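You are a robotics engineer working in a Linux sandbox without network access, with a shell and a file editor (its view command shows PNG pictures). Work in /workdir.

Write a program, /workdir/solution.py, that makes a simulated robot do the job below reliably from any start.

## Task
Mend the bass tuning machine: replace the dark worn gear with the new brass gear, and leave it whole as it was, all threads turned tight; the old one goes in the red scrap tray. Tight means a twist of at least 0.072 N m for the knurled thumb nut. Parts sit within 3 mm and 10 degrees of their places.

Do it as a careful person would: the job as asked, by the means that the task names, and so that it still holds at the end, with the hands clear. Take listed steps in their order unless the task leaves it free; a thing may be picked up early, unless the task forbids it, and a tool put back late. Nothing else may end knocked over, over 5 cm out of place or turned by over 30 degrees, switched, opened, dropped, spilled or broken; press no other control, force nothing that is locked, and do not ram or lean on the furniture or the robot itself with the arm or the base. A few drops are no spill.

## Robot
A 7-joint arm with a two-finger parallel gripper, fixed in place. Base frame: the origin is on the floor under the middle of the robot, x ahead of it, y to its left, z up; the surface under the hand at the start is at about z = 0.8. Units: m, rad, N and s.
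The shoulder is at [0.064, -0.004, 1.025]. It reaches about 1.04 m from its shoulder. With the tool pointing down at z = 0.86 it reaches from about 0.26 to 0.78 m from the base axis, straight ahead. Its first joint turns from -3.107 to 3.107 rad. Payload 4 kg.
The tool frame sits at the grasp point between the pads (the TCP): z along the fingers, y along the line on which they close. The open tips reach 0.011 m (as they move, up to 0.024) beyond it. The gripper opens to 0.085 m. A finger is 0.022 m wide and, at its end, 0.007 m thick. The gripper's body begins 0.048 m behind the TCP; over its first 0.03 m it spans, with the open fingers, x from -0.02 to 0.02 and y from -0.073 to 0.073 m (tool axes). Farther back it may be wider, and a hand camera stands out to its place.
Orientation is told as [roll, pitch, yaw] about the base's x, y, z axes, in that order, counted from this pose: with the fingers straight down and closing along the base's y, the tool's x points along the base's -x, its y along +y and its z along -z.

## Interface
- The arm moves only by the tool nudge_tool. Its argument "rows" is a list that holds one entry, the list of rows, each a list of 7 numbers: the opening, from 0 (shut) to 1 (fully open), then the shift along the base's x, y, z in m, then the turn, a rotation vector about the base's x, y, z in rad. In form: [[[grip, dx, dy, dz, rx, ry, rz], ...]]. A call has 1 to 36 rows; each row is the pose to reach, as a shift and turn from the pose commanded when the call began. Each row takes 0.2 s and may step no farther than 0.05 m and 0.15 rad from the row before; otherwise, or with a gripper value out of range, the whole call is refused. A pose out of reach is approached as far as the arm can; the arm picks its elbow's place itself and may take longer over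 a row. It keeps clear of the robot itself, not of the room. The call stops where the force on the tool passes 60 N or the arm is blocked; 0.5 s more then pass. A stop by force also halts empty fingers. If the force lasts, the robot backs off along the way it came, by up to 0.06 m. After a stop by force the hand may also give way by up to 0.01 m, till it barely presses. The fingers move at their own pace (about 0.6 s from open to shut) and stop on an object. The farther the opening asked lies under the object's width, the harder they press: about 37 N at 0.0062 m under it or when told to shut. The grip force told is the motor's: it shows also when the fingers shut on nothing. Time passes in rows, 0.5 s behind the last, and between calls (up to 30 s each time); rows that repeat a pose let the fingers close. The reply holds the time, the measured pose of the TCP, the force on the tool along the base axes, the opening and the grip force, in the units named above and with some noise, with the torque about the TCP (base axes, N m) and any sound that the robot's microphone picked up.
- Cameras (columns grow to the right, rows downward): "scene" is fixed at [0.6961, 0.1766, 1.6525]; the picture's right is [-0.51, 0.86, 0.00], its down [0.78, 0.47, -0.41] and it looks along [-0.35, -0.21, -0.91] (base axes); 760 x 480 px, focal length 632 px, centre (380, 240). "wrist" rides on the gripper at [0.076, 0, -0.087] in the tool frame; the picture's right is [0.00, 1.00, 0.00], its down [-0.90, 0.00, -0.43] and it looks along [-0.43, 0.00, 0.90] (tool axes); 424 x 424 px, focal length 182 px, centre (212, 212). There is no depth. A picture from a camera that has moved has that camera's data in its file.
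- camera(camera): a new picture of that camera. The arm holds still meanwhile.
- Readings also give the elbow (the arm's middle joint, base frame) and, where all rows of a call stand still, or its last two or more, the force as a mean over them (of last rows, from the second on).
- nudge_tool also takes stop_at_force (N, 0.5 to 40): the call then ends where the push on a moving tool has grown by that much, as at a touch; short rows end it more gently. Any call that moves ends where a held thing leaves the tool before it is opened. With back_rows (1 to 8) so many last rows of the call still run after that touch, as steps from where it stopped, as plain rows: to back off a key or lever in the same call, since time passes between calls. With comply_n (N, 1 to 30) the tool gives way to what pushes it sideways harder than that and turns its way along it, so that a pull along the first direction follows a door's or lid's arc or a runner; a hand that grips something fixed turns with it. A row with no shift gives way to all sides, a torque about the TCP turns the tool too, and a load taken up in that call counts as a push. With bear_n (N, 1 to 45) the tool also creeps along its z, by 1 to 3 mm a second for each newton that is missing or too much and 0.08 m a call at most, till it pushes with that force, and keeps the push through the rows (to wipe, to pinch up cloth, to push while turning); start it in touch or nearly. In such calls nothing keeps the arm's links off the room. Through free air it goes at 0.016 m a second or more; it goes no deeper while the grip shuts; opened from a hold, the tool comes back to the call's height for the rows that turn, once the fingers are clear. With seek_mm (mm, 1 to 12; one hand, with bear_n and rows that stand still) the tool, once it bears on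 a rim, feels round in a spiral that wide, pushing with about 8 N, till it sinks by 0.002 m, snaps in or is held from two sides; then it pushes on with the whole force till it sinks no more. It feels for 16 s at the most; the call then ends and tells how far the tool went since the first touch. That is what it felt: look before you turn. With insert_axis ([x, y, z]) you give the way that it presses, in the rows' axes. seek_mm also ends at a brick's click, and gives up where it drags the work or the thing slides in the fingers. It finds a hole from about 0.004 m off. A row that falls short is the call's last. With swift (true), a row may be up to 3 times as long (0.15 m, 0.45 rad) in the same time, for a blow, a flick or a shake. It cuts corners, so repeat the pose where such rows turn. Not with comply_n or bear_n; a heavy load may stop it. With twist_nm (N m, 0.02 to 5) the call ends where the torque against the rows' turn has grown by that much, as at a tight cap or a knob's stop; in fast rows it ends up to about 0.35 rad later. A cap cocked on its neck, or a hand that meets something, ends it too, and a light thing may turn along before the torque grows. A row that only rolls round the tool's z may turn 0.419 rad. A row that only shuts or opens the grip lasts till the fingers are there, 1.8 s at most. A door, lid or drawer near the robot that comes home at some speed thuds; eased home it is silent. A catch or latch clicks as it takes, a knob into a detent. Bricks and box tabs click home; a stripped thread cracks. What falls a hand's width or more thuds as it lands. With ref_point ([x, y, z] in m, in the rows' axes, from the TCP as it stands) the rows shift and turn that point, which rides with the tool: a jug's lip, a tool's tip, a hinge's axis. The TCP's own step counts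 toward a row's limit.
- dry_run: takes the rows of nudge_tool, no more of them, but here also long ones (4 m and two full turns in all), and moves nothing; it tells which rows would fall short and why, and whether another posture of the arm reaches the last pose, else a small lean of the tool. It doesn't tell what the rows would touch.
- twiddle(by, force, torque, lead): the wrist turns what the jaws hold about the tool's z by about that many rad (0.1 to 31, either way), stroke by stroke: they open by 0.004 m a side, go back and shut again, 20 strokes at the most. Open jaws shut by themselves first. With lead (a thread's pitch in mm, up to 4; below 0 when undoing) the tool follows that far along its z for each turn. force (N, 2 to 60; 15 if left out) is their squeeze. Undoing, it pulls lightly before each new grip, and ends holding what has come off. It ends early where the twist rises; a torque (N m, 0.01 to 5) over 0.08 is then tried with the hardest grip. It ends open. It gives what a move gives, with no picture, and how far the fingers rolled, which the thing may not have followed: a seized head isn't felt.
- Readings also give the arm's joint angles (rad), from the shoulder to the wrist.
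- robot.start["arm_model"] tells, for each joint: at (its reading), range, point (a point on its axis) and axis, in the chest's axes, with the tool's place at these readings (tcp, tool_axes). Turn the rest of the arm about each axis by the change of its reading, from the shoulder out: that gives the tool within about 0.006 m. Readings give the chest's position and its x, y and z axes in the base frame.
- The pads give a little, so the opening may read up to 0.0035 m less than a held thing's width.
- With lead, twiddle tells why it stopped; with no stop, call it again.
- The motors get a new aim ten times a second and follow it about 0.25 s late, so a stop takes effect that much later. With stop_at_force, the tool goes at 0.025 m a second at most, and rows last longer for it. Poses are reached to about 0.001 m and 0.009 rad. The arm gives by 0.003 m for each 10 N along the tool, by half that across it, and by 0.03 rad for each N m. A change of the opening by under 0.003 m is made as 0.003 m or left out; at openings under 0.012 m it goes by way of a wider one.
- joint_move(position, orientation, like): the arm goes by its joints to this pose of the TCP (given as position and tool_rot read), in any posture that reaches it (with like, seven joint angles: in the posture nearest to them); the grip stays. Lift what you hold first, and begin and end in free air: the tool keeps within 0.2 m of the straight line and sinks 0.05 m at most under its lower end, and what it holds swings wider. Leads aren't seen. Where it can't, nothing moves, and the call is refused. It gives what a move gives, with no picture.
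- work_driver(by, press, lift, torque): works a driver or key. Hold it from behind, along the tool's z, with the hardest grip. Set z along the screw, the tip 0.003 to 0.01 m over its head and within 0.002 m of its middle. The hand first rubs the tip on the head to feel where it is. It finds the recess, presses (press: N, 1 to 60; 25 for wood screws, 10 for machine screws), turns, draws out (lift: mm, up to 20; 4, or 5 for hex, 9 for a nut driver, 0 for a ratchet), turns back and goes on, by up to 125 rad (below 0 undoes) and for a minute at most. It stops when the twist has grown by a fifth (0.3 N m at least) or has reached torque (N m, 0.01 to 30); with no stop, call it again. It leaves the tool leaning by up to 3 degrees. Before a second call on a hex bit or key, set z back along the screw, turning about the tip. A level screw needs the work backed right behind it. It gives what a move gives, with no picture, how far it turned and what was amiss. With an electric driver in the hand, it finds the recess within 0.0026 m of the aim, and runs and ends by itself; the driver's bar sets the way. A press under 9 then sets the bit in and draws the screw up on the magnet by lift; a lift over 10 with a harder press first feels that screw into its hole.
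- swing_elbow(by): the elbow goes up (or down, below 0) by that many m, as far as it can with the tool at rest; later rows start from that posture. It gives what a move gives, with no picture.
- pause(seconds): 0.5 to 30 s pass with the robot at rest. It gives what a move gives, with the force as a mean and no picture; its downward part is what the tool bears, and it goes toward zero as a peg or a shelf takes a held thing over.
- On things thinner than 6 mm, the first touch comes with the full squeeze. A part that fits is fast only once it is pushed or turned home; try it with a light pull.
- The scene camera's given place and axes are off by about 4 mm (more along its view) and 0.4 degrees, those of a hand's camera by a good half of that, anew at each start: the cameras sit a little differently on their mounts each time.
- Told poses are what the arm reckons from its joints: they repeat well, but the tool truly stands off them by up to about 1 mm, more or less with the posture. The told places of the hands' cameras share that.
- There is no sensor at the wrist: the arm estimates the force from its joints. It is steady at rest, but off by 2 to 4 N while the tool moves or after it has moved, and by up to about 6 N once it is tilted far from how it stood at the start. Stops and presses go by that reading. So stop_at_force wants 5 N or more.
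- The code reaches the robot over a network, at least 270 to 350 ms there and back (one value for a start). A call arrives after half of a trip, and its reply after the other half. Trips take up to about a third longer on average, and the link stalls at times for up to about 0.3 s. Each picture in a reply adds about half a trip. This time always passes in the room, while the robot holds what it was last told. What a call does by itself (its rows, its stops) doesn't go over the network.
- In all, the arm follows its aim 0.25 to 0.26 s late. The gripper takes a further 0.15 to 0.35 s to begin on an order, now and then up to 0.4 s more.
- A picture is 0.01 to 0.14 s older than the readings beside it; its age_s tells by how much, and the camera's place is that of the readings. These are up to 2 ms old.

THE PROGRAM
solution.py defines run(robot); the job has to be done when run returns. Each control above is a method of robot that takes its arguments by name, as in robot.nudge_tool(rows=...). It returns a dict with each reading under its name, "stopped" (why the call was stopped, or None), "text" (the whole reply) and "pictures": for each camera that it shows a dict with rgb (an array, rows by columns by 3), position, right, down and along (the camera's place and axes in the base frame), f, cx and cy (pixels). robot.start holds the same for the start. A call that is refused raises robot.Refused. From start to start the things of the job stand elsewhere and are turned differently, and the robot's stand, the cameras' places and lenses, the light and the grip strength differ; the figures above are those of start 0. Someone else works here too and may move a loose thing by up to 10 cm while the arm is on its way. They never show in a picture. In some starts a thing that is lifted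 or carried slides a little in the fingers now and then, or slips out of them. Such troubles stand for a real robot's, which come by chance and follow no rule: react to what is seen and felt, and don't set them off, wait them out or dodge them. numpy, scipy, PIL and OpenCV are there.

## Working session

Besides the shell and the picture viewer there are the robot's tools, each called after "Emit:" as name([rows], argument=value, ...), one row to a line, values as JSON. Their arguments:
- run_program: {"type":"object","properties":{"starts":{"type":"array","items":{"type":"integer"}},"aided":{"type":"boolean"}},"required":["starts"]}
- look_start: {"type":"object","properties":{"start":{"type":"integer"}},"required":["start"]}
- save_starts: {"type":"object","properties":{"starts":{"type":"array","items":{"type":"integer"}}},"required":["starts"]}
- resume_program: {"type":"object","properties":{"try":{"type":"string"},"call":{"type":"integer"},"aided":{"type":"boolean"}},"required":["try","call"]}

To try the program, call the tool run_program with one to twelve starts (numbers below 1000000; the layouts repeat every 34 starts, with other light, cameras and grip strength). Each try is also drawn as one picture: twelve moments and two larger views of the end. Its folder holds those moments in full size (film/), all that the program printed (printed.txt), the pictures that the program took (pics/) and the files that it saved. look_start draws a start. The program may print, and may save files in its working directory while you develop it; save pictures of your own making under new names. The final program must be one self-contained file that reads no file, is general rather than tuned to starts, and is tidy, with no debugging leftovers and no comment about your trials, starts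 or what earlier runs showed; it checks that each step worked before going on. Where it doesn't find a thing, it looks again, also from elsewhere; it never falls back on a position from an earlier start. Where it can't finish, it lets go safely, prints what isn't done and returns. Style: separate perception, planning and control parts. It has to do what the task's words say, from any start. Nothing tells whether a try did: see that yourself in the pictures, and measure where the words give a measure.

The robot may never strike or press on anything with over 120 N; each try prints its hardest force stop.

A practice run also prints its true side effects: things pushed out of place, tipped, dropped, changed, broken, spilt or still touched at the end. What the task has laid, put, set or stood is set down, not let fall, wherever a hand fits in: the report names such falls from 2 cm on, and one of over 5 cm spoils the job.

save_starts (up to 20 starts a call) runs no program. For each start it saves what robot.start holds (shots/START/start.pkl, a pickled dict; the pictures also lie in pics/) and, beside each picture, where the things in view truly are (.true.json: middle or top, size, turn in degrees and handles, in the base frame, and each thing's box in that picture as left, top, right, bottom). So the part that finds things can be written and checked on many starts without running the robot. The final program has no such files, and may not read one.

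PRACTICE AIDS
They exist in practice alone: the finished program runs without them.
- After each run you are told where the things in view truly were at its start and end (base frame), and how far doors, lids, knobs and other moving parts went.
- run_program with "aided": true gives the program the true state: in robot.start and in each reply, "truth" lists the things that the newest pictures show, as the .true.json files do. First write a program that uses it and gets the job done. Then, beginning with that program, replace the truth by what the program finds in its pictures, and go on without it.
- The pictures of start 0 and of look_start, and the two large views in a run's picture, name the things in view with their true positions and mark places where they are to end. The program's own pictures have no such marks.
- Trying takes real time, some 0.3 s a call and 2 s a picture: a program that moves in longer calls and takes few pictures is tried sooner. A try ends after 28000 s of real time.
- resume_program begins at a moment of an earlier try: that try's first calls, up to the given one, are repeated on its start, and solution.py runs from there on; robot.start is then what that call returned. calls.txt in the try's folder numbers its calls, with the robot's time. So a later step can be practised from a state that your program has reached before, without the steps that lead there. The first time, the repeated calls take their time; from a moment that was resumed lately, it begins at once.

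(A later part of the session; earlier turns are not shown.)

```bash
cd /workdir; wc -l src/*.py; cat src/a_model.py src/b_perception.py
```

```text
   92 src/a_model.py
  366 src/b_perception.py
  189 src/c_planning.py
  619 src/d_control.py
   55 src/z_dev.py
 1321 total
"""Mend a bass tuning machine: swap its worn gear for the new brass one.

The thumb nut and the washer come off and are set aside, the worn gear goes into the scrap
tray, and the new gear, the washer and the nut go back on; the nut is then turned tight.

The file has four parts: the things' shapes, perception, planning and control.
Units are m, rad and N. The machine's own frame has its origin on the bench under the post,
u toward the worm and v to the left of that.
"""
from dataclasses import dataclass, replace
from itertools import chain, product

import cv2
import numpy as np
from scipy.ndimage import gaussian_filter1d, map_coordinates, maximum_filter
from scipy.optimize import least_squares
from scipy.spatial import cKDTree
from scipy.spatial.transform import Rotation


# ======================================================================================
# Shapes of the things and of the robot
# ======================================================================================

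@dataclass(frozen=True)
class Part:
    """A ring-shaped part of the stack on the post."""
    name: str
    radius: float       # half-way up the teeth or the knurl
    bore: float         # half the width of the hole
    height: float
    seat: float         # height of its underside over the bench when it is fitted
    width: float        # what the jaws read when they hold it
    square: bool = False
    dark: bool = False

    @property
    def top(self):
        return self.seat + self.height


OLD_GEAR = Part('worn gear', 0.013, 0.0045, 0.009, 0.044, 0.0275, square=True, dark=True)
NEW_GEAR = Part('brass gear', 0.013, 0.0045, 0.009, 0.044, 0.0275, square=True)
WASHER = Part('washer', 0.0095, 0.003, 0.006, 0.053, 0.0189)
NUT = Part('thumb nut', 0.009, 0.0025, 0.011, 0.059, 0.0179)

NOMINAL_BENCH = 0.8
BASE = (0.0324, 0.0586, 0.006)      # the machine's wooden foot: half u, half v, height
BLOCK = (0.0277, 0.035, 0.040)      # the wooden block on it
PLATE = (0.023, 0.030, 0.043)       # the steel plate on the block
KEY = (0.0195, -0.068, 0.050)       # middle of the clover key: u, v, height
TRAY_FLOOR, TRAY_RIM = 0.004, 0.020

SHOULDER = np.array([0.06, 0.0, 1.025])
FULL_OPENING = 0.085
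TIP_REACH = 0.0237                  # how far the nearly shut finger tips reach past the TCP
CAMERA_SIDE, CAMERA_UP = 0.076, 0.087


def unit(angle):
    return np.stack([np.cos(angle), np.sin(angle)], -1)


def wrap(angle, period=2 * np.pi):
    return (angle + period / 2) % period - period / 2


def turned(points, angle):
    """Points in the plane, turned about the origin."""
    points = np.asarray(points, float)
    return points[..., :1] * unit(angle) + points[..., 1:2] * unit(angle + np.pi / 2)


def at_height(xy, z):
    xy = np.asarray(xy, float)
    return np.concatenate([xy, np.broadcast_to(z, xy.shape[:-1])[..., None]], -1)


@dataclass(frozen=True)
class Machine:
    """Where the tuning machine stands."""
    post: np.ndarray
    heading: float
    bench: float

    def to_world(self, uv):
        return self.post + turned(uv, self.heading)

    def to_local(self, xy):
        return turned(np.asarray(xy)[..., :2] - self.post, -self.heading)


# ======================================================================================
# Perception
# ======================================================================================

@dataclass(frozen=True)
class Grid:
    """A square patch of a level plane; rows run along x and columns along y."""
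    centre: np.ndarray
    half: float
    cell: float

    @property
    def middle(self):
        return int(round(self.half / self.cell))

    def points(self):
        steps = np.arange(-self.middle, self.middle + 1) * self.cell
        return self.centre + np.stack(np.meshgrid(steps, steps, indexing='ij'), -1)

    def place(self, index):
        return self.centre + (np.asarray(index) - self.middle) * self.cell

    def lookup(self, values, xy):
        index = np.rint((xy - self.centre) / self.cell).astype(int) + self.middle
        index = index.clip(0, 2 * self.middle)
        return values[index[..., 0], index[..., 1]]


class View:
    """A picture with its camera, and colour channels measured against the bench's grey."""

    def __init__(self, picture, mount_error=np.zeros(6), on_wrist=False):
        self.told_position = np.array(picture['position'], float)
        self.told_axes = np.array([picture[k] for k in ('right', 'down', 'along')], float)
        self.focal = picture['f']
        self.middle = np.array([picture['cx'], picture['cy']]) - 0.5
        self.correct(mount_error)
        rgb = picture['rgb'].astype(np.float32)
        red, green, blue = np.moveaxis((rgb + 6) / (self._bench_colour(rgb) + 6), -1, 0)
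        warm, yellow = np.log(red / green), np.log(green / blue)
        self.light = np.log((red + green) / 2)
        self.warmth = red - blue
        self.red = np.clip((warm - 2 * np.abs(yellow) - 0.05) / 0.1, 0, 1)
        self.wood = np.clip((np.minimum(warm, yellow) - 0.03) / 0.08, 0, 1) * (1 - self.red)
        self.brown = self.wood * np.clip((0.15 - self.light) / 0.2, 0, 1)
        self.tint = np.hypot(warm, yellow)
        self.unhidden = np.ones_like(self.light)
        if on_wrist:
            self.unhidden[int(self.middle[1] + 0.05 * self.focal):] = 0     # the fingers' rows

    def showing(self, part):
        """The channel in which this part's face stands out as bright."""
        return 0.5 * self.brown if part.dark else self.light

    def correct(self, mount_error):
        """Allow for the camera's shift and turn on its mount, both in its own axes."""
        self.position = self.told_position + mount_error[:3] @ self.told_axes
        self.axes = Rotation.from_rotvec(mount_error[3:]).as_matrix() @ self.told_axes

    def _bench_colour(self, rgb):
        """The commonest colour at bench height in the arm's working range."""
        xy = Grid(SHOULDER[:2], 0.75, 0.01).points()
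        near = np.linalg.norm(xy - SHOULDER[:2], axis=-1)
        points = at_height(xy[(near > 0.3) & (near < 0.75) & (xy[..., 0] > 0.1)], NOMINAL_BENCH)
        pixels = self.project(points)
        inside = ((pixels > 0) & (pixels < np.array(rgb.shape[1::-1]) - 1)).all(-1)
        if inside.sum() < 50:
            return np.median(rgb.reshape(-1, 3), 0)
        columns, rows = np.unique(np.rint(pixels[inside]).astype(int), axis=0).T
        colours = rgb[rows, columns] + 1
        level = colours.mean(1)
        plain = (level > 45) & (level < 190) & (np.ptp(colours, axis=1) < 0.25 * level)
        colours = colours[plain] if plain.sum() > 20 else colours
        level = colours.mean(1, keepdims=True)
        return (np.median(colours / level, 0) * np.median(level)).astype(np.float32)

    def project(self, points):
        local = (points - self.position) @ self.axes.T
        return self.middle + self.focal * local[..., :2] / np.maximum(local[..., 2:], 1e-3)

    def sample(self, channel, points, outside=0.0):
        pixels = np.moveaxis(self.project(points), -1, 0)[::-1]
        return map_coordinates(channel, pixels, order=1, cval=outside)

    def plan(self, channel, grid, z, outside=0.0):
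        """The channel as it would look from straight above if all were at height z."""
        return self.sample(channel, at_height(grid.points(), z), outside)


def find_edges(view, channel, points, normals, reach):
    """Along each level normal: the offset and steepness (per mm) of the sharpest rise."""
    step = 0.0002
    offsets = np.arange(-reach, reach + step / 2, step)
    lines = points[:, None] + offsets[:, None] * at_height(normals, 0.0)[:, None]
    slope = gaussian_filter1d(view.sample(channel, lines), 3, axis=1, order=1, mode='nearest')
    peak = slope.argmax(1).clip(1, len(offsets) - 2)
    before, best, after = (slope[np.arange(len(points)), peak + k] for k in (-1, 0, 1))
    fraction = np.clip(0.5 * (before - after) / np.minimum(before - 2 * best + after, -1e-9), -1, 1)
    return offsets[peak] + step * fraction, best * 0.001 / step


def strongest_peaks(score, grid, spacing, least, most=6):
    """Indices of the best local maxima of a score map."""
    crest = (score == maximum_filter(score, int(spacing / grid.cell) | 1)) & (score >= least)
    chosen = []
    for index in sorted(np.argwhere(crest), key=lambda i: -score[tuple(i)]):
        if all(np.linalg.norm(index - other) * grid.cell > spacing / 2 for other in chosen):
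            chosen.append(index)
            if len(chosen) == most:
                break
    return chosen


# ---- The machine ----

def spot_machines(view, bench, centre, radius):
    """Rough poses of whatever looks like the machine near centre, best first."""
    grid = Grid(centre, radius + 0.11, 0.004)
    bright = np.clip(view.light / 0.4, 0, 1) * (1 - np.maximum(view.wood, view.red))
    layers = [view.plan(view.wood, grid, bench + BASE[2]),
              view.plan(view.wood, grid, bench + PLATE[2], outside=1.0),
              view.plan(bright, grid, bench + KEY[2])]
    offsets = Grid(np.zeros(2), 0.11, grid.cell).points()
    headings = np.radians(np.arange(0, 360, 6))
    scores = []
    for heading in headings:
        local = turned(offsets, -heading)
        u, v = np.abs(local[..., 0]), np.abs(local[..., 1])
        beyond = np.maximum(u - BASE[0], v - BASE[1])
        from_key = np.linalg.norm(local - KEY[:2], axis=-1)
        foot = (u < BASE[0] - 0.003) & (v > BLOCK[1] + 0.003) & (v < BASE[1] - 0.003)
        around = (beyond > 0.008) & (beyond < 0.02)
        plate = (u < PLATE[0] - 0.003) & (v < PLATE[1] - 0.003)
        key, by_key = from_key < 0.012, (from_key > 0.024) & (from_key < 0.03) & (v > -KEY[1])
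        kernels = [foot / foot.sum() - around / around.sum(), -0.7 * plate / plate.sum(),
                   0.5 * (key / key.sum() - by_key / by_key.sum())]
        scores.append(sum(cv2.filter2D(layer, -1, kernel.astype(np.float32))
                          for layer, kernel in zip(layers, kernels)))
    best, best_heading = np.max(scores, 0), headings[np.argmax(scores, 0)]
    best[np.linalg.norm(grid.points() - centre, axis=-1) > radius] = 0
    return [Machine(grid.place(i), best_heading[tuple(i)], bench)
            for i in strongest_peaks(best, grid, 0.1, 0.7, most=2)]


def machine_outline(machine):
    """Points on the machine's wooden edges, with level normals that point onto the wood."""
    lines = [((-PLATE[0], -0.024), (-PLATE[0], 0.024), PLATE[2], (-1, 0), 14)]
    for side in (-1, 1):
        foot_end, plate_end = side * BASE[1], side * PLATE[1]
        lines += [((-0.016, plate_end), (0.008, plate_end), PLATE[2], (0, side), 10),
                  ((-0.026, foot_end), (0.004, foot_end), BASE[2], (0, -side), 10),
                  ((-BASE[0], side * 0.047), (-BASE[0], side * 0.054), BASE[2], (1, 0), 4)]
    lines += [((0.008, BASE[1]), (0.026, BASE[1]), BASE[2], (0, -1), 6),
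              ((BASE[0], 0.047), (BASE[0], 0.054), BASE[2], (-1, 0), 4),
              ((-BLOCK[0], -0.031), (-BLOCK[0], 0.031), BLOCK[2], (1, 0), 14)]
    points = np.vstack([at_height(machine.to_world(np.linspace(a, b, n)), machine.bench + z)
                        for a, b, z, _, n in lines])
    normals = np.vstack([np.tile(normal, (n, 1)) for *_, normal, n in lines])
    return points, turned(normals, machine.heading)


def measure_machine(views, guess):
    """Fit the machine's pose and the wrist camera's mount error to views from several sides.

    Returns both, and the share of the outline that was found where the fit puts it.
    """
    usual_error = 0.004

    def posed(x):
        for view in views:
            view.correct(x[3:])
        return Machine(x[:2], x[2], guess.bench)

    def misses(x, edges):
        points, _ = machine_outline(posed(x))
        return np.concatenate([((view.project(points) - pixels) * across).sum(1)[sharp]
                               for view, (pixels, across, sharp) in zip(views, edges)])

    x = np.r_[guess.post, guess.heading, np.zeros(6)]
    for reach in (0.008, 0.005, 0.003, 0.002, 0.002):
        points, normals = machine_outline(posed(x))
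        edges = []
        for view in views:
            offset, steepness = find_edges(view, view.warmth, points, normals, reach)
            found = points + at_height(offset[:, None] * normals, 0.0)
            pixels = view.project(found)
            along = view.project(found + at_height(1e-4 * turned(normals, np.pi / 2), 0.0)) - pixels
            across = turned(along, np.pi / 2) / np.linalg.norm(along, axis=1, keepdims=True)
            edges.append((pixels, across, steepness > 0.05))
        x = least_squares(lambda x: np.r_[np.arcsinh(misses(x, edges) / 0.3) / 2, x[3:] / usual_error],
                          x, x_scale=1e-3).x
    share = (np.abs(misses(x, edges)) < 0.8).sum() / (len(views) * len(points))
    return posed(x), x[3:], share


# ---- The loose parts ----

@dataclass(frozen=True)
class Sighting:
    """A part seen lying flat: the middle of its top face, and the turn of a square bore."""
    top: np.ndarray
    turn: float
    score: float

    @property
    def xy(self):
        return self.top[:2]


def spot_rings(view, part, centre, half, z, least):
    """Sightings of rings like this part, with their top face at height z, best first."""
    grid = Grid(np.asarray(centre[:2]), half + 0.02, 0.001)
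    light = cv2.GaussianBlur(view.plan(view.showing(part), grid, z), (0, 0), 0.7)
    rim_gap, bore_gap = (0.003, 0.003) if part.square else (0.002, 0.002)

    def shifted(offset):
        shift = np.float32([[1, 0, -offset[1] / grid.cell], [0, 1, -offset[0] / grid.cell]])
        return cv2.warpAffine(light, shift, light.shape[::-1], borderMode=cv2.BORDER_REPLICATE)

    points = grid.points()
    slant = (points - view.position[:2]) / (view.position[2] - z)
    rim, bore = [], []
    for direction in unit(np.arange(16) * np.pi / 8):
        face = shifted(direction * (part.radius - rim_gap))
        wall = np.maximum(-slant @ direction, 0) * part.height
        spots = points + direction * (part.radius + rim_gap + wall[..., None])
        rim.append(np.clip((face - grid.lookup(light, spots)) / 0.25, -1, 1))
        hole = shifted(direction * (part.bore + bore_gap)) - shifted(direction * part.bore * 0.3)
        bore.append(np.clip(hole / 0.2, -1, 1))
    rim, bore = np.mean(rim, 0), np.mean(bore, 0)
    score = cv2.GaussianBlur(rim * (0.6 + 0.4 * bore), (0, 0), 0.7) * (rim > 0)
    score[np.abs(points - grid.centre).max(-1) > half] = 0
    return [Sighting(at_height(grid.place(i), z), 0.0, score[tuple(i)])
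            for i in strongest_peaks(score, grid, 2 * part.radius, least)]


def measure_ring(view, part, sighting):
    """Sharpen a sighting by the edges of the ring's top face."""
    top, turn = sighting.top.copy(), sighting.turn
    light = np.exp(view.showing(part))
    directions = unit(np.arange(88) * np.pi / 44)
    for reach in (0.003, 0.002, 0.002):
        slant = (top[:2] - view.position[:2]) / (view.position[2] - top[2])
        clear = directions[directions @ slant * part.height > -0.001]
        rim = top + at_height(clear * part.radius, 0.0)
        offsets, steepness = find_edges(view, light, rim, -clear, reach)
        rows = [np.c_[clear, np.ones(len(clear)), np.zeros(len(clear))]]
        values, weights = [-offsets], [steepness > 0.3 * np.median(steepness)]
        if part.square:
            turn = bore_turn(view, part, top, light)
            normals = np.repeat(unit(turn + np.arange(4) * np.pi / 2), 9, 0)
            spread = np.tile(np.linspace(-0.0025, 0.0025, 9), 4)[:, None]
            edge = normals * part.bore + spread * turned(normals, np.pi / 2)
        else:
            normals = directions[::2]
            edge = normals * part.bore
        offsets, steepness = find_edges(view, light, top + at_height(edge, 0.0), normals, reach)
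        rows.append(np.c_[normals, np.zeros(len(normals)), np.ones(len(normals))])
        values.append(offsets)
        weights.append(steepness > 0.3 * np.median(steepness))
        rows, values, weights = (np.concatenate(a) for a in (rows, values, weights))
        fit = least_squares(lambda x: np.r_[np.arcsinh((rows @ x - values)[weights] / 0.0008),
                                            x[2:] / 0.0003], np.zeros(4), x_scale=1e-3)
        top[:2] += fit.x[:2]
    return replace(sighting, top=top, turn=turn)


def bore_turn(view, part, top, light):
    """The direction of a side of the square bore, from its four-fold pattern of light."""
    angles = np.arange(72) * np.pi / 36
    rings = np.linspace(0.9, 1.6, 8)[:, None, None] * part.bore * unit(angles)
    profile = view.sample(light, top + at_height(rings, 0.0)).mean(0)
    return np.angle((profile * np.exp(4j * angles)).sum()) / 4


# ---- The tray and whatever else stands about ----

def disc(radius, grid):
    size = 2 * int(round(radius / grid.cell)) + 1
    return cv2.getStructuringElement(cv2.MORPH_ELLIPSE, (size, size))


def spot_trays(view, machine):
    """Places near the machine with a broad patch of plain red, best first."""
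    grid = Grid(machine.post, 0.45, 0.003)
    red = view.plan(view.red, grid, machine.bench + TRAY_RIM / 2)
    score = cv2.GaussianBlur(red, (0, 0), 0.014 / grid.cell)
    score[np.linalg.norm(grid.points() - machine.post, axis=-1) > 0.4] = 0
    return [grid.place(i) for i in strongest_peaks(score, grid, 0.1, 0.4, most=3)]


def measure_tray(view, machine, near):
    """The outline of as much of the tray as shows from above, or None."""
    grid = Grid(near, 0.15, 0.001)
    red = (view.plan(view.red * view.unhidden, grid, machine.bench + TRAY_RIM) > 0.5)
    red = cv2.morphologyEx(red.astype(np.uint8), cv2.MORPH_OPEN, disc(0.001, grid))
    outlines = []
    for contour in cv2.findContours(red, cv2.RETR_EXTERNAL, cv2.CHAIN_APPROX_SIMPLE)[0]:
        hull = cv2.convexHull(contour)
        short, long = np.sort(cv2.minAreaRect(hull)[1]) * grid.cell
        solid = cv2.contourArea(contour) > 0.6 * cv2.contourArea(hull)
        if solid and 0.03 < short < 0.1 and long < 0.13:
            outlines.append(grid.place(hull[:, 0, ::-1]))
    return min(outlines, key=lambda o: np.linalg.norm(o.mean(0) - near), default=None)


def depth_inside(outline, xy):
    """How far a point lies inside an outline; below zero outside it."""
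    return cv2.pointPolygonTest(np.float32(outline * 1000), tuple(xy * 1000.0), True) / 1000


def tray_still_there(view, machine, outline):
    """Whether the red that now shows about an outline lies within it."""
    grid = Grid(outline.mean(0), 0.1, 0.003)
    red = grid.points()[view.plan(view.red, grid, machine.bench + TRAY_RIM) > 0.5]
    depths = np.array([depth_inside(outline, xy) for xy in red])
    within, astray = (depths > -0.005).sum(), ((depths <= -0.005) & (depths > -0.03)).sum()
    return within > 30 and astray < 0.1 * within


def machine_boxes():
    """The machine as upright boxes: (u from, u to, v from, v to, height of top)."""
    return [(-BASE[0], BASE[0], -BASE[1], BASE[1], BASE[2]),
            (-BLOCK[0], BLOCK[0], -BLOCK[1], BLOCK[1], PLATE[2]),
            (0.013, 0.026, -0.055, 0.026, 0.054),
            (KEY[0] - 0.0195, KEY[0] + 0.0195, KEY[1] - 0.006, KEY[1] + 0.014, KEY[2]),
            (KEY[0] - 0.009, KEY[0] + 0.009, KEY[1] - 0.018, KEY[1], KEY[2]),
            (-0.010, 0.010, -0.010, 0.010, NUT.top)]


def find_obstacles(view, machine, centre, half):
    """Points on the tops of all that stands on the bench around centre.

    The machine is known by its shape. The rest gets a height by its look: broad wood is the
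    guitar, with pegs all round it; bright metal stands higher than dark or coloured things.
    """
    grid = Grid(np.asarray(centre[:2]), half + 0.04, 0.002)
    unexplained = view.unhidden.copy()
    points = []
    for u0, u1, v0, v1, top in machine_boxes():
        steps = [np.linspace(a, b, int((b - a) / 0.003) + 2) for a, b in ((u0, u1), (v0, v1))]
        xy = machine.to_world(np.stack(np.meshgrid(*steps), -1).reshape(-1, 2))
        points.append(at_height(xy, machine.bench + top))
        corners = machine.to_world([(u, v) for u in (u0 - 0.003, u1 + 0.003)
                                    for v in (v0 - 0.003, v1 + 0.003)])
        under = top - 0.012 if v0 < -BASE[1] else 0.0
        pixels = view.project(np.vstack([at_height(corners, machine.bench + z)
                                         for z in (under, top)]))
        cv2.fillConvexPoly(unexplained, cv2.convexHull(np.int32(pixels.clip(-9999, 9999))), 0)

    def cells(mask, height, least_radius):
        seen = view.plan(mask * unexplained, grid, machine.bench + height) > 0.5
        return cv2.morphologyEx(seen.astype(np.uint8), cv2.MORPH_OPEN, disc(least_radius, grid))

    _, labels, boxes, _ = cv2.connectedComponentsWithStats(cells(view.wood, 0.05, 0.002))
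    broad = boxes[:, 2:4].max(1) * grid.cell > 0.04
    guitar = (broad[labels] & (labels > 0)).astype(np.uint8)
    low = ((view.tint > 0.16) | (view.light < -0.7)) & (view.red < 0.5)
    layers = [(guitar, 0.06), (cv2.dilate(guitar, disc(0.026, grid)), 0.036),
              (cells((view.light > 0.55) & (view.tint < 0.16), 0.02, 0.002), 0.02),
              (cells(low, 0.015, 0.002), 0.018), (cells(view.red, TRAY_RIM, 0.002), TRAY_RIM)]
    points += [at_height(grid.points()[mask > 0], machine.bench + z) for mask, z in layers]
    points = np.vstack(points)
    return points[np.abs(points[:, :2] - grid.centre).max(1) <= half]
```

```bash
cd /workdir; cat src/c_planning.py
```

```text
# ======================================================================================
# Planning
# ======================================================================================

TIP_GAP = 0.0015                    # finger tips end this far over a held part's underside
GRIP_HEIGHT = TIP_REACH + TIP_GAP   # so the TCP stands this far over that underside
ELBOW_ROOM = 0.011                  # how much wider than a part the jaws open to take it


@dataclass(frozen=True)
class Pose:
    """A pose of the TCP: turned by yaw about the vertical, then leaned by a level rotation vector."""
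    position: np.ndarray
    yaw: float
    lean: np.ndarray

    @property
    def xy(self):
        return self.position[:2]

    @property
    def rotation(self):
        return Rotation.from_rotvec([*self.lean, 0]) * Rotation.from_rotvec([0, 0, self.yaw])

    @property
    def up(self):
        return self.rotation.apply([0, 0, 1])

    def backed_off(self, distance):
        return replace(self, position=self.position + distance * self.up)

    def at(self, z):
        return replace(self, position=at_height(self.xy, z))


def upright(xy, z, yaw):
    return Pose(at_height(xy, z), yaw, np.zeros(2))


def azimuth(xy):
    return np.arctan2(xy[1] - SHOULDER[1], xy[0] - SHOULDER[0])


def easy_yaw(xy):
    """The yaw at which the last joint is in the middle of its range."""
    return azimuth(xy) + np.pi


def in_reach(pose):
    wrist = pose.position + 0.31 * pose.up
    return np.linalg.norm(wrist - SHOULDER) < 0.722 and np.linalg.norm(pose.xy - SHOULDER[:2]) > 0.22


def reaching(xy, z, yaw):
    """The pose at this place, leaned outward just as far as reaching it takes."""
    pose = upright(xy, z, yaw)
    for angle in np.arange(0, 0.5, 0.01):
        pose = replace(pose, lean=angle * unit(azimuth(xy) - np.pi / 2))
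        if np.linalg.norm(pose.position + 0.31 * pose.up - SHOULDER) < 0.722:
            break
    return pose


def camera_over(xy, z, yaw=None):
    """The pose that puts the wrist camera at height z straight over a place."""
    yaw = easy_yaw(xy) if yaw is None else yaw
    return reaching(xy + CAMERA_SIDE * unit(yaw), z - CAMERA_UP, yaw)


def clearance(obstacles, pose, opening):
    """The least gap between the hand at this pose and the obstacles; below zero they overlap."""
    if not len(obstacles):
        return np.inf
    x, y, z = ((obstacles - pose.position) @ pose.rotation.as_matrix()).T
    over_tips, half = z + TIP_REACH, opening / 2
    tiers = [(0.0, 0.0, 0.011, half + 0.008), (0.018, 0.0, 0.0135, half + 0.022),
             (0.036, 0.0, 0.0195, half + 0.034), (0.06, 0.0, 0.02, 0.073),
             (0.09, -0.03, 0.075, 0.073)]
    return min(np.maximum(np.maximum(np.abs(x - middle) - half_x, np.abs(y) - half_y),
                          start - over_tips).min() for start, middle, half_x, half_y in tiers)


def grasp_pose(xy, support, yaw, tilt=0.0, aside=0.0):
    """The pose that grips a part lying at xy, leaned by tilt about the line the jaws close on."""
    pose = Pose(at_height(xy + aside * unit(yaw), support), yaw, tilt * unit(yaw + np.pi / 2))
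    tips = pose.position + [0, 0, TIP_GAP + 0.011 * np.sin(abs(tilt))]
    return replace(pose, position=tips + TIP_REACH * pose.up)


@dataclass(frozen=True)
class Grasp:
    pose: Pose
    tilt: float
    true_to_post: bool      # the part can go from this grip straight onto the post


def others_round(part, sighting, obstacles):
    """The obstacles without the part itself and without what it lies on."""
    support = sighting.top[2] - part.height
    distance = np.linalg.norm(obstacles[:, :2] - sighting.xy, axis=1)
    own = (distance < part.radius + 0.006) & (obstacles[:, 2] < support + 0.021)
    return obstacles[~own & (obstacles[:, 2] > support + 0.001)]


def plan_grasp(part, sighting, obstacles):
    """The best way to take a part that lies flat, or None if the hand fits nowhere."""
    support, obstacles = sighting.top[2] - part.height, others_round(part, sighting, obstacles)
    easy = easy_yaw(sighting.xy)
    first = easy + wrap(sighting.turn - easy, np.pi / 2) if part.square else easy
    best, best_cost = None, np.inf
    for step, tilt, aside in product(range(-12, 13), np.linspace(-0.45, 0.45, 19), (0.0, -0.005, 0.005)):
        yaw = first + step * np.pi / 12
        bite = part.height - TIP_GAP - 0.011 * np.sin(abs(tilt))
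        direct = abs(tilt) < 0.01 and aside == 0 and not (part.square and step % 6)
        cost = 0.1 * abs(yaw - easy) + 2 * abs(tilt) + 60 * abs(aside) + (not direct)
        if cost >= best_cost or abs(yaw - easy) > 2.0 or bite < 0.0027:
            continue
        pose = grasp_pose(sighting.xy, support, yaw, tilt, aside)
        if in_reach(pose.backed_off(0.04)):
            gap = clearance(obstacles, pose, part.width + ELBOW_ROOM)
            cost += 100 * max(0.0, 0.008 - gap) + 1000 * max(0.0, 0.002 - gap)
            if gap > -0.002 and cost < best_cost:
                best, best_cost = Grasp(pose, tilt, direct), cost
    return best


def tipped_pose(xy, support, yaw):
    """Where a tipping grasp ends: leaned the other way, so that the part is on its rim."""
    return grasp_pose(xy, support, yaw, -np.pi / 4)


def plan_tipping(part, sighting, obstacles):
    """A grasp that leans far to one side and has room to swing over to the other, or None."""
    support, obstacles = sighting.top[2] - part.height, others_round(part, sighting, obstacles)
    tilt, options = np.radians(50), []
    for turn in np.radians([90, -90, 70, -70, 110, -110]):
        yaw = easy_yaw(sighting.xy) + turn
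        poses = grasp_pose(sighting.xy, support, yaw, tilt, -0.0034), tipped_pose(sighting.xy, support, yaw)
        gap = min(clearance(obstacles, pose, part.width + ELBOW_ROOM) for pose in poses)
        if gap > 0 and all(in_reach(pose.at(support + 0.11)) for pose in poses):
            options.append((min(gap, 0.02), Grasp(poses[0], tilt, False)))
    return max(options, key=lambda option: option[0], default=(0, None))[1]


def plan_parking(view, machine, obstacles, avoid, wanted_room):
    """A free place in easy reach on the near side of the machine, or None."""
    places = machine.to_world(Grid(np.array([-0.13, 0.0]), 0.22, 0.01).points().reshape(-1, 2))
    local = machine.to_local(places)
    reach = np.linalg.norm(places - SHOULDER[:2], axis=1)
    places = places[(local[:, 0] < -0.08) & (local[:, 0] > -0.2) & (reach > 0.33) & (reach < 0.68)]
    rims = at_height(places[:, None] + 0.035 * unit(np.arange(8) * np.pi / 4), machine.bench)
    places = places[(view.sample(view.unhidden, rims) > 0.5).all(1)]
    things = np.vstack([obstacles[:, :2], np.reshape(avoid, (-1, 2))])
    room = cKDTree(things).query(places)[0]
    cost = np.linalg.norm(places - machine.post, axis=1) + 6 * np.maximum(0, wanted_room - room)
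    cost[room < 0.04] = np.inf
    return places[cost.argmin()] if np.isfinite(cost).any() else None


def plan_scrapping(outline, obstacles, machine):
    """The pose at which to let go of the worn gear in the tray, or None if it finds no room.

    The gear goes down to the tray's floor where the fingers fit in beside it. Where the
    guitar overhangs too much of the tray for that, the finger tips stop just over the rim.
    """
    opening = OLD_GEAR.width + 0.006
    edge = np.vstack([np.linspace(a, b, int(np.linalg.norm(b - a) / 0.003) + 2)
                      for a, b in zip(outline, np.roll(outline, 1, 0))])
    middle = edge.mean(0)
    wall = at_height(edge + 0.003 * unit(np.arctan2(*(middle - edge).T[::-1])), machine.bench + TRAY_RIM)
    high = obstacles[obstacles[:, 2] > machine.bench + TRAY_RIM + 0.001]
    places = Grid(middle, 0.05, 0.002).points().reshape(-1, 2)
    inside = np.array([depth_inside(outline, xy) for xy in places]) - 0.016
    overhang = cKDTree(high[:, :2]).query(places)[0] - 0.014 if len(high) else np.inf
    room = np.minimum(inside, overhang)
    order = np.argsort(-room + 0.05 * np.linalg.norm(places - middle, axis=1))
    order = order[room[order] > -0.002][:40]
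    for height, things, least in ((TRAY_FLOOR, np.vstack([high, wall]), 0.003),
                                  (TRAY_RIM, high, 0.001), (TRAY_RIM, high, -0.002)):
        for turn in (0.0, 0.4, -0.4, 0.8, -0.8):
            for xy in places[order]:
                pose = reaching(xy, machine.bench + 0.07, machine.heading + np.pi + turn)
                lowest = machine.bench + height + 0.016 * np.linalg.norm(pose.lean)
                pose = pose.at(lowest).backed_off(GRIP_HEIGHT)
                if clearance(things, pose, opening) > least:
                    return pose
    return None
```

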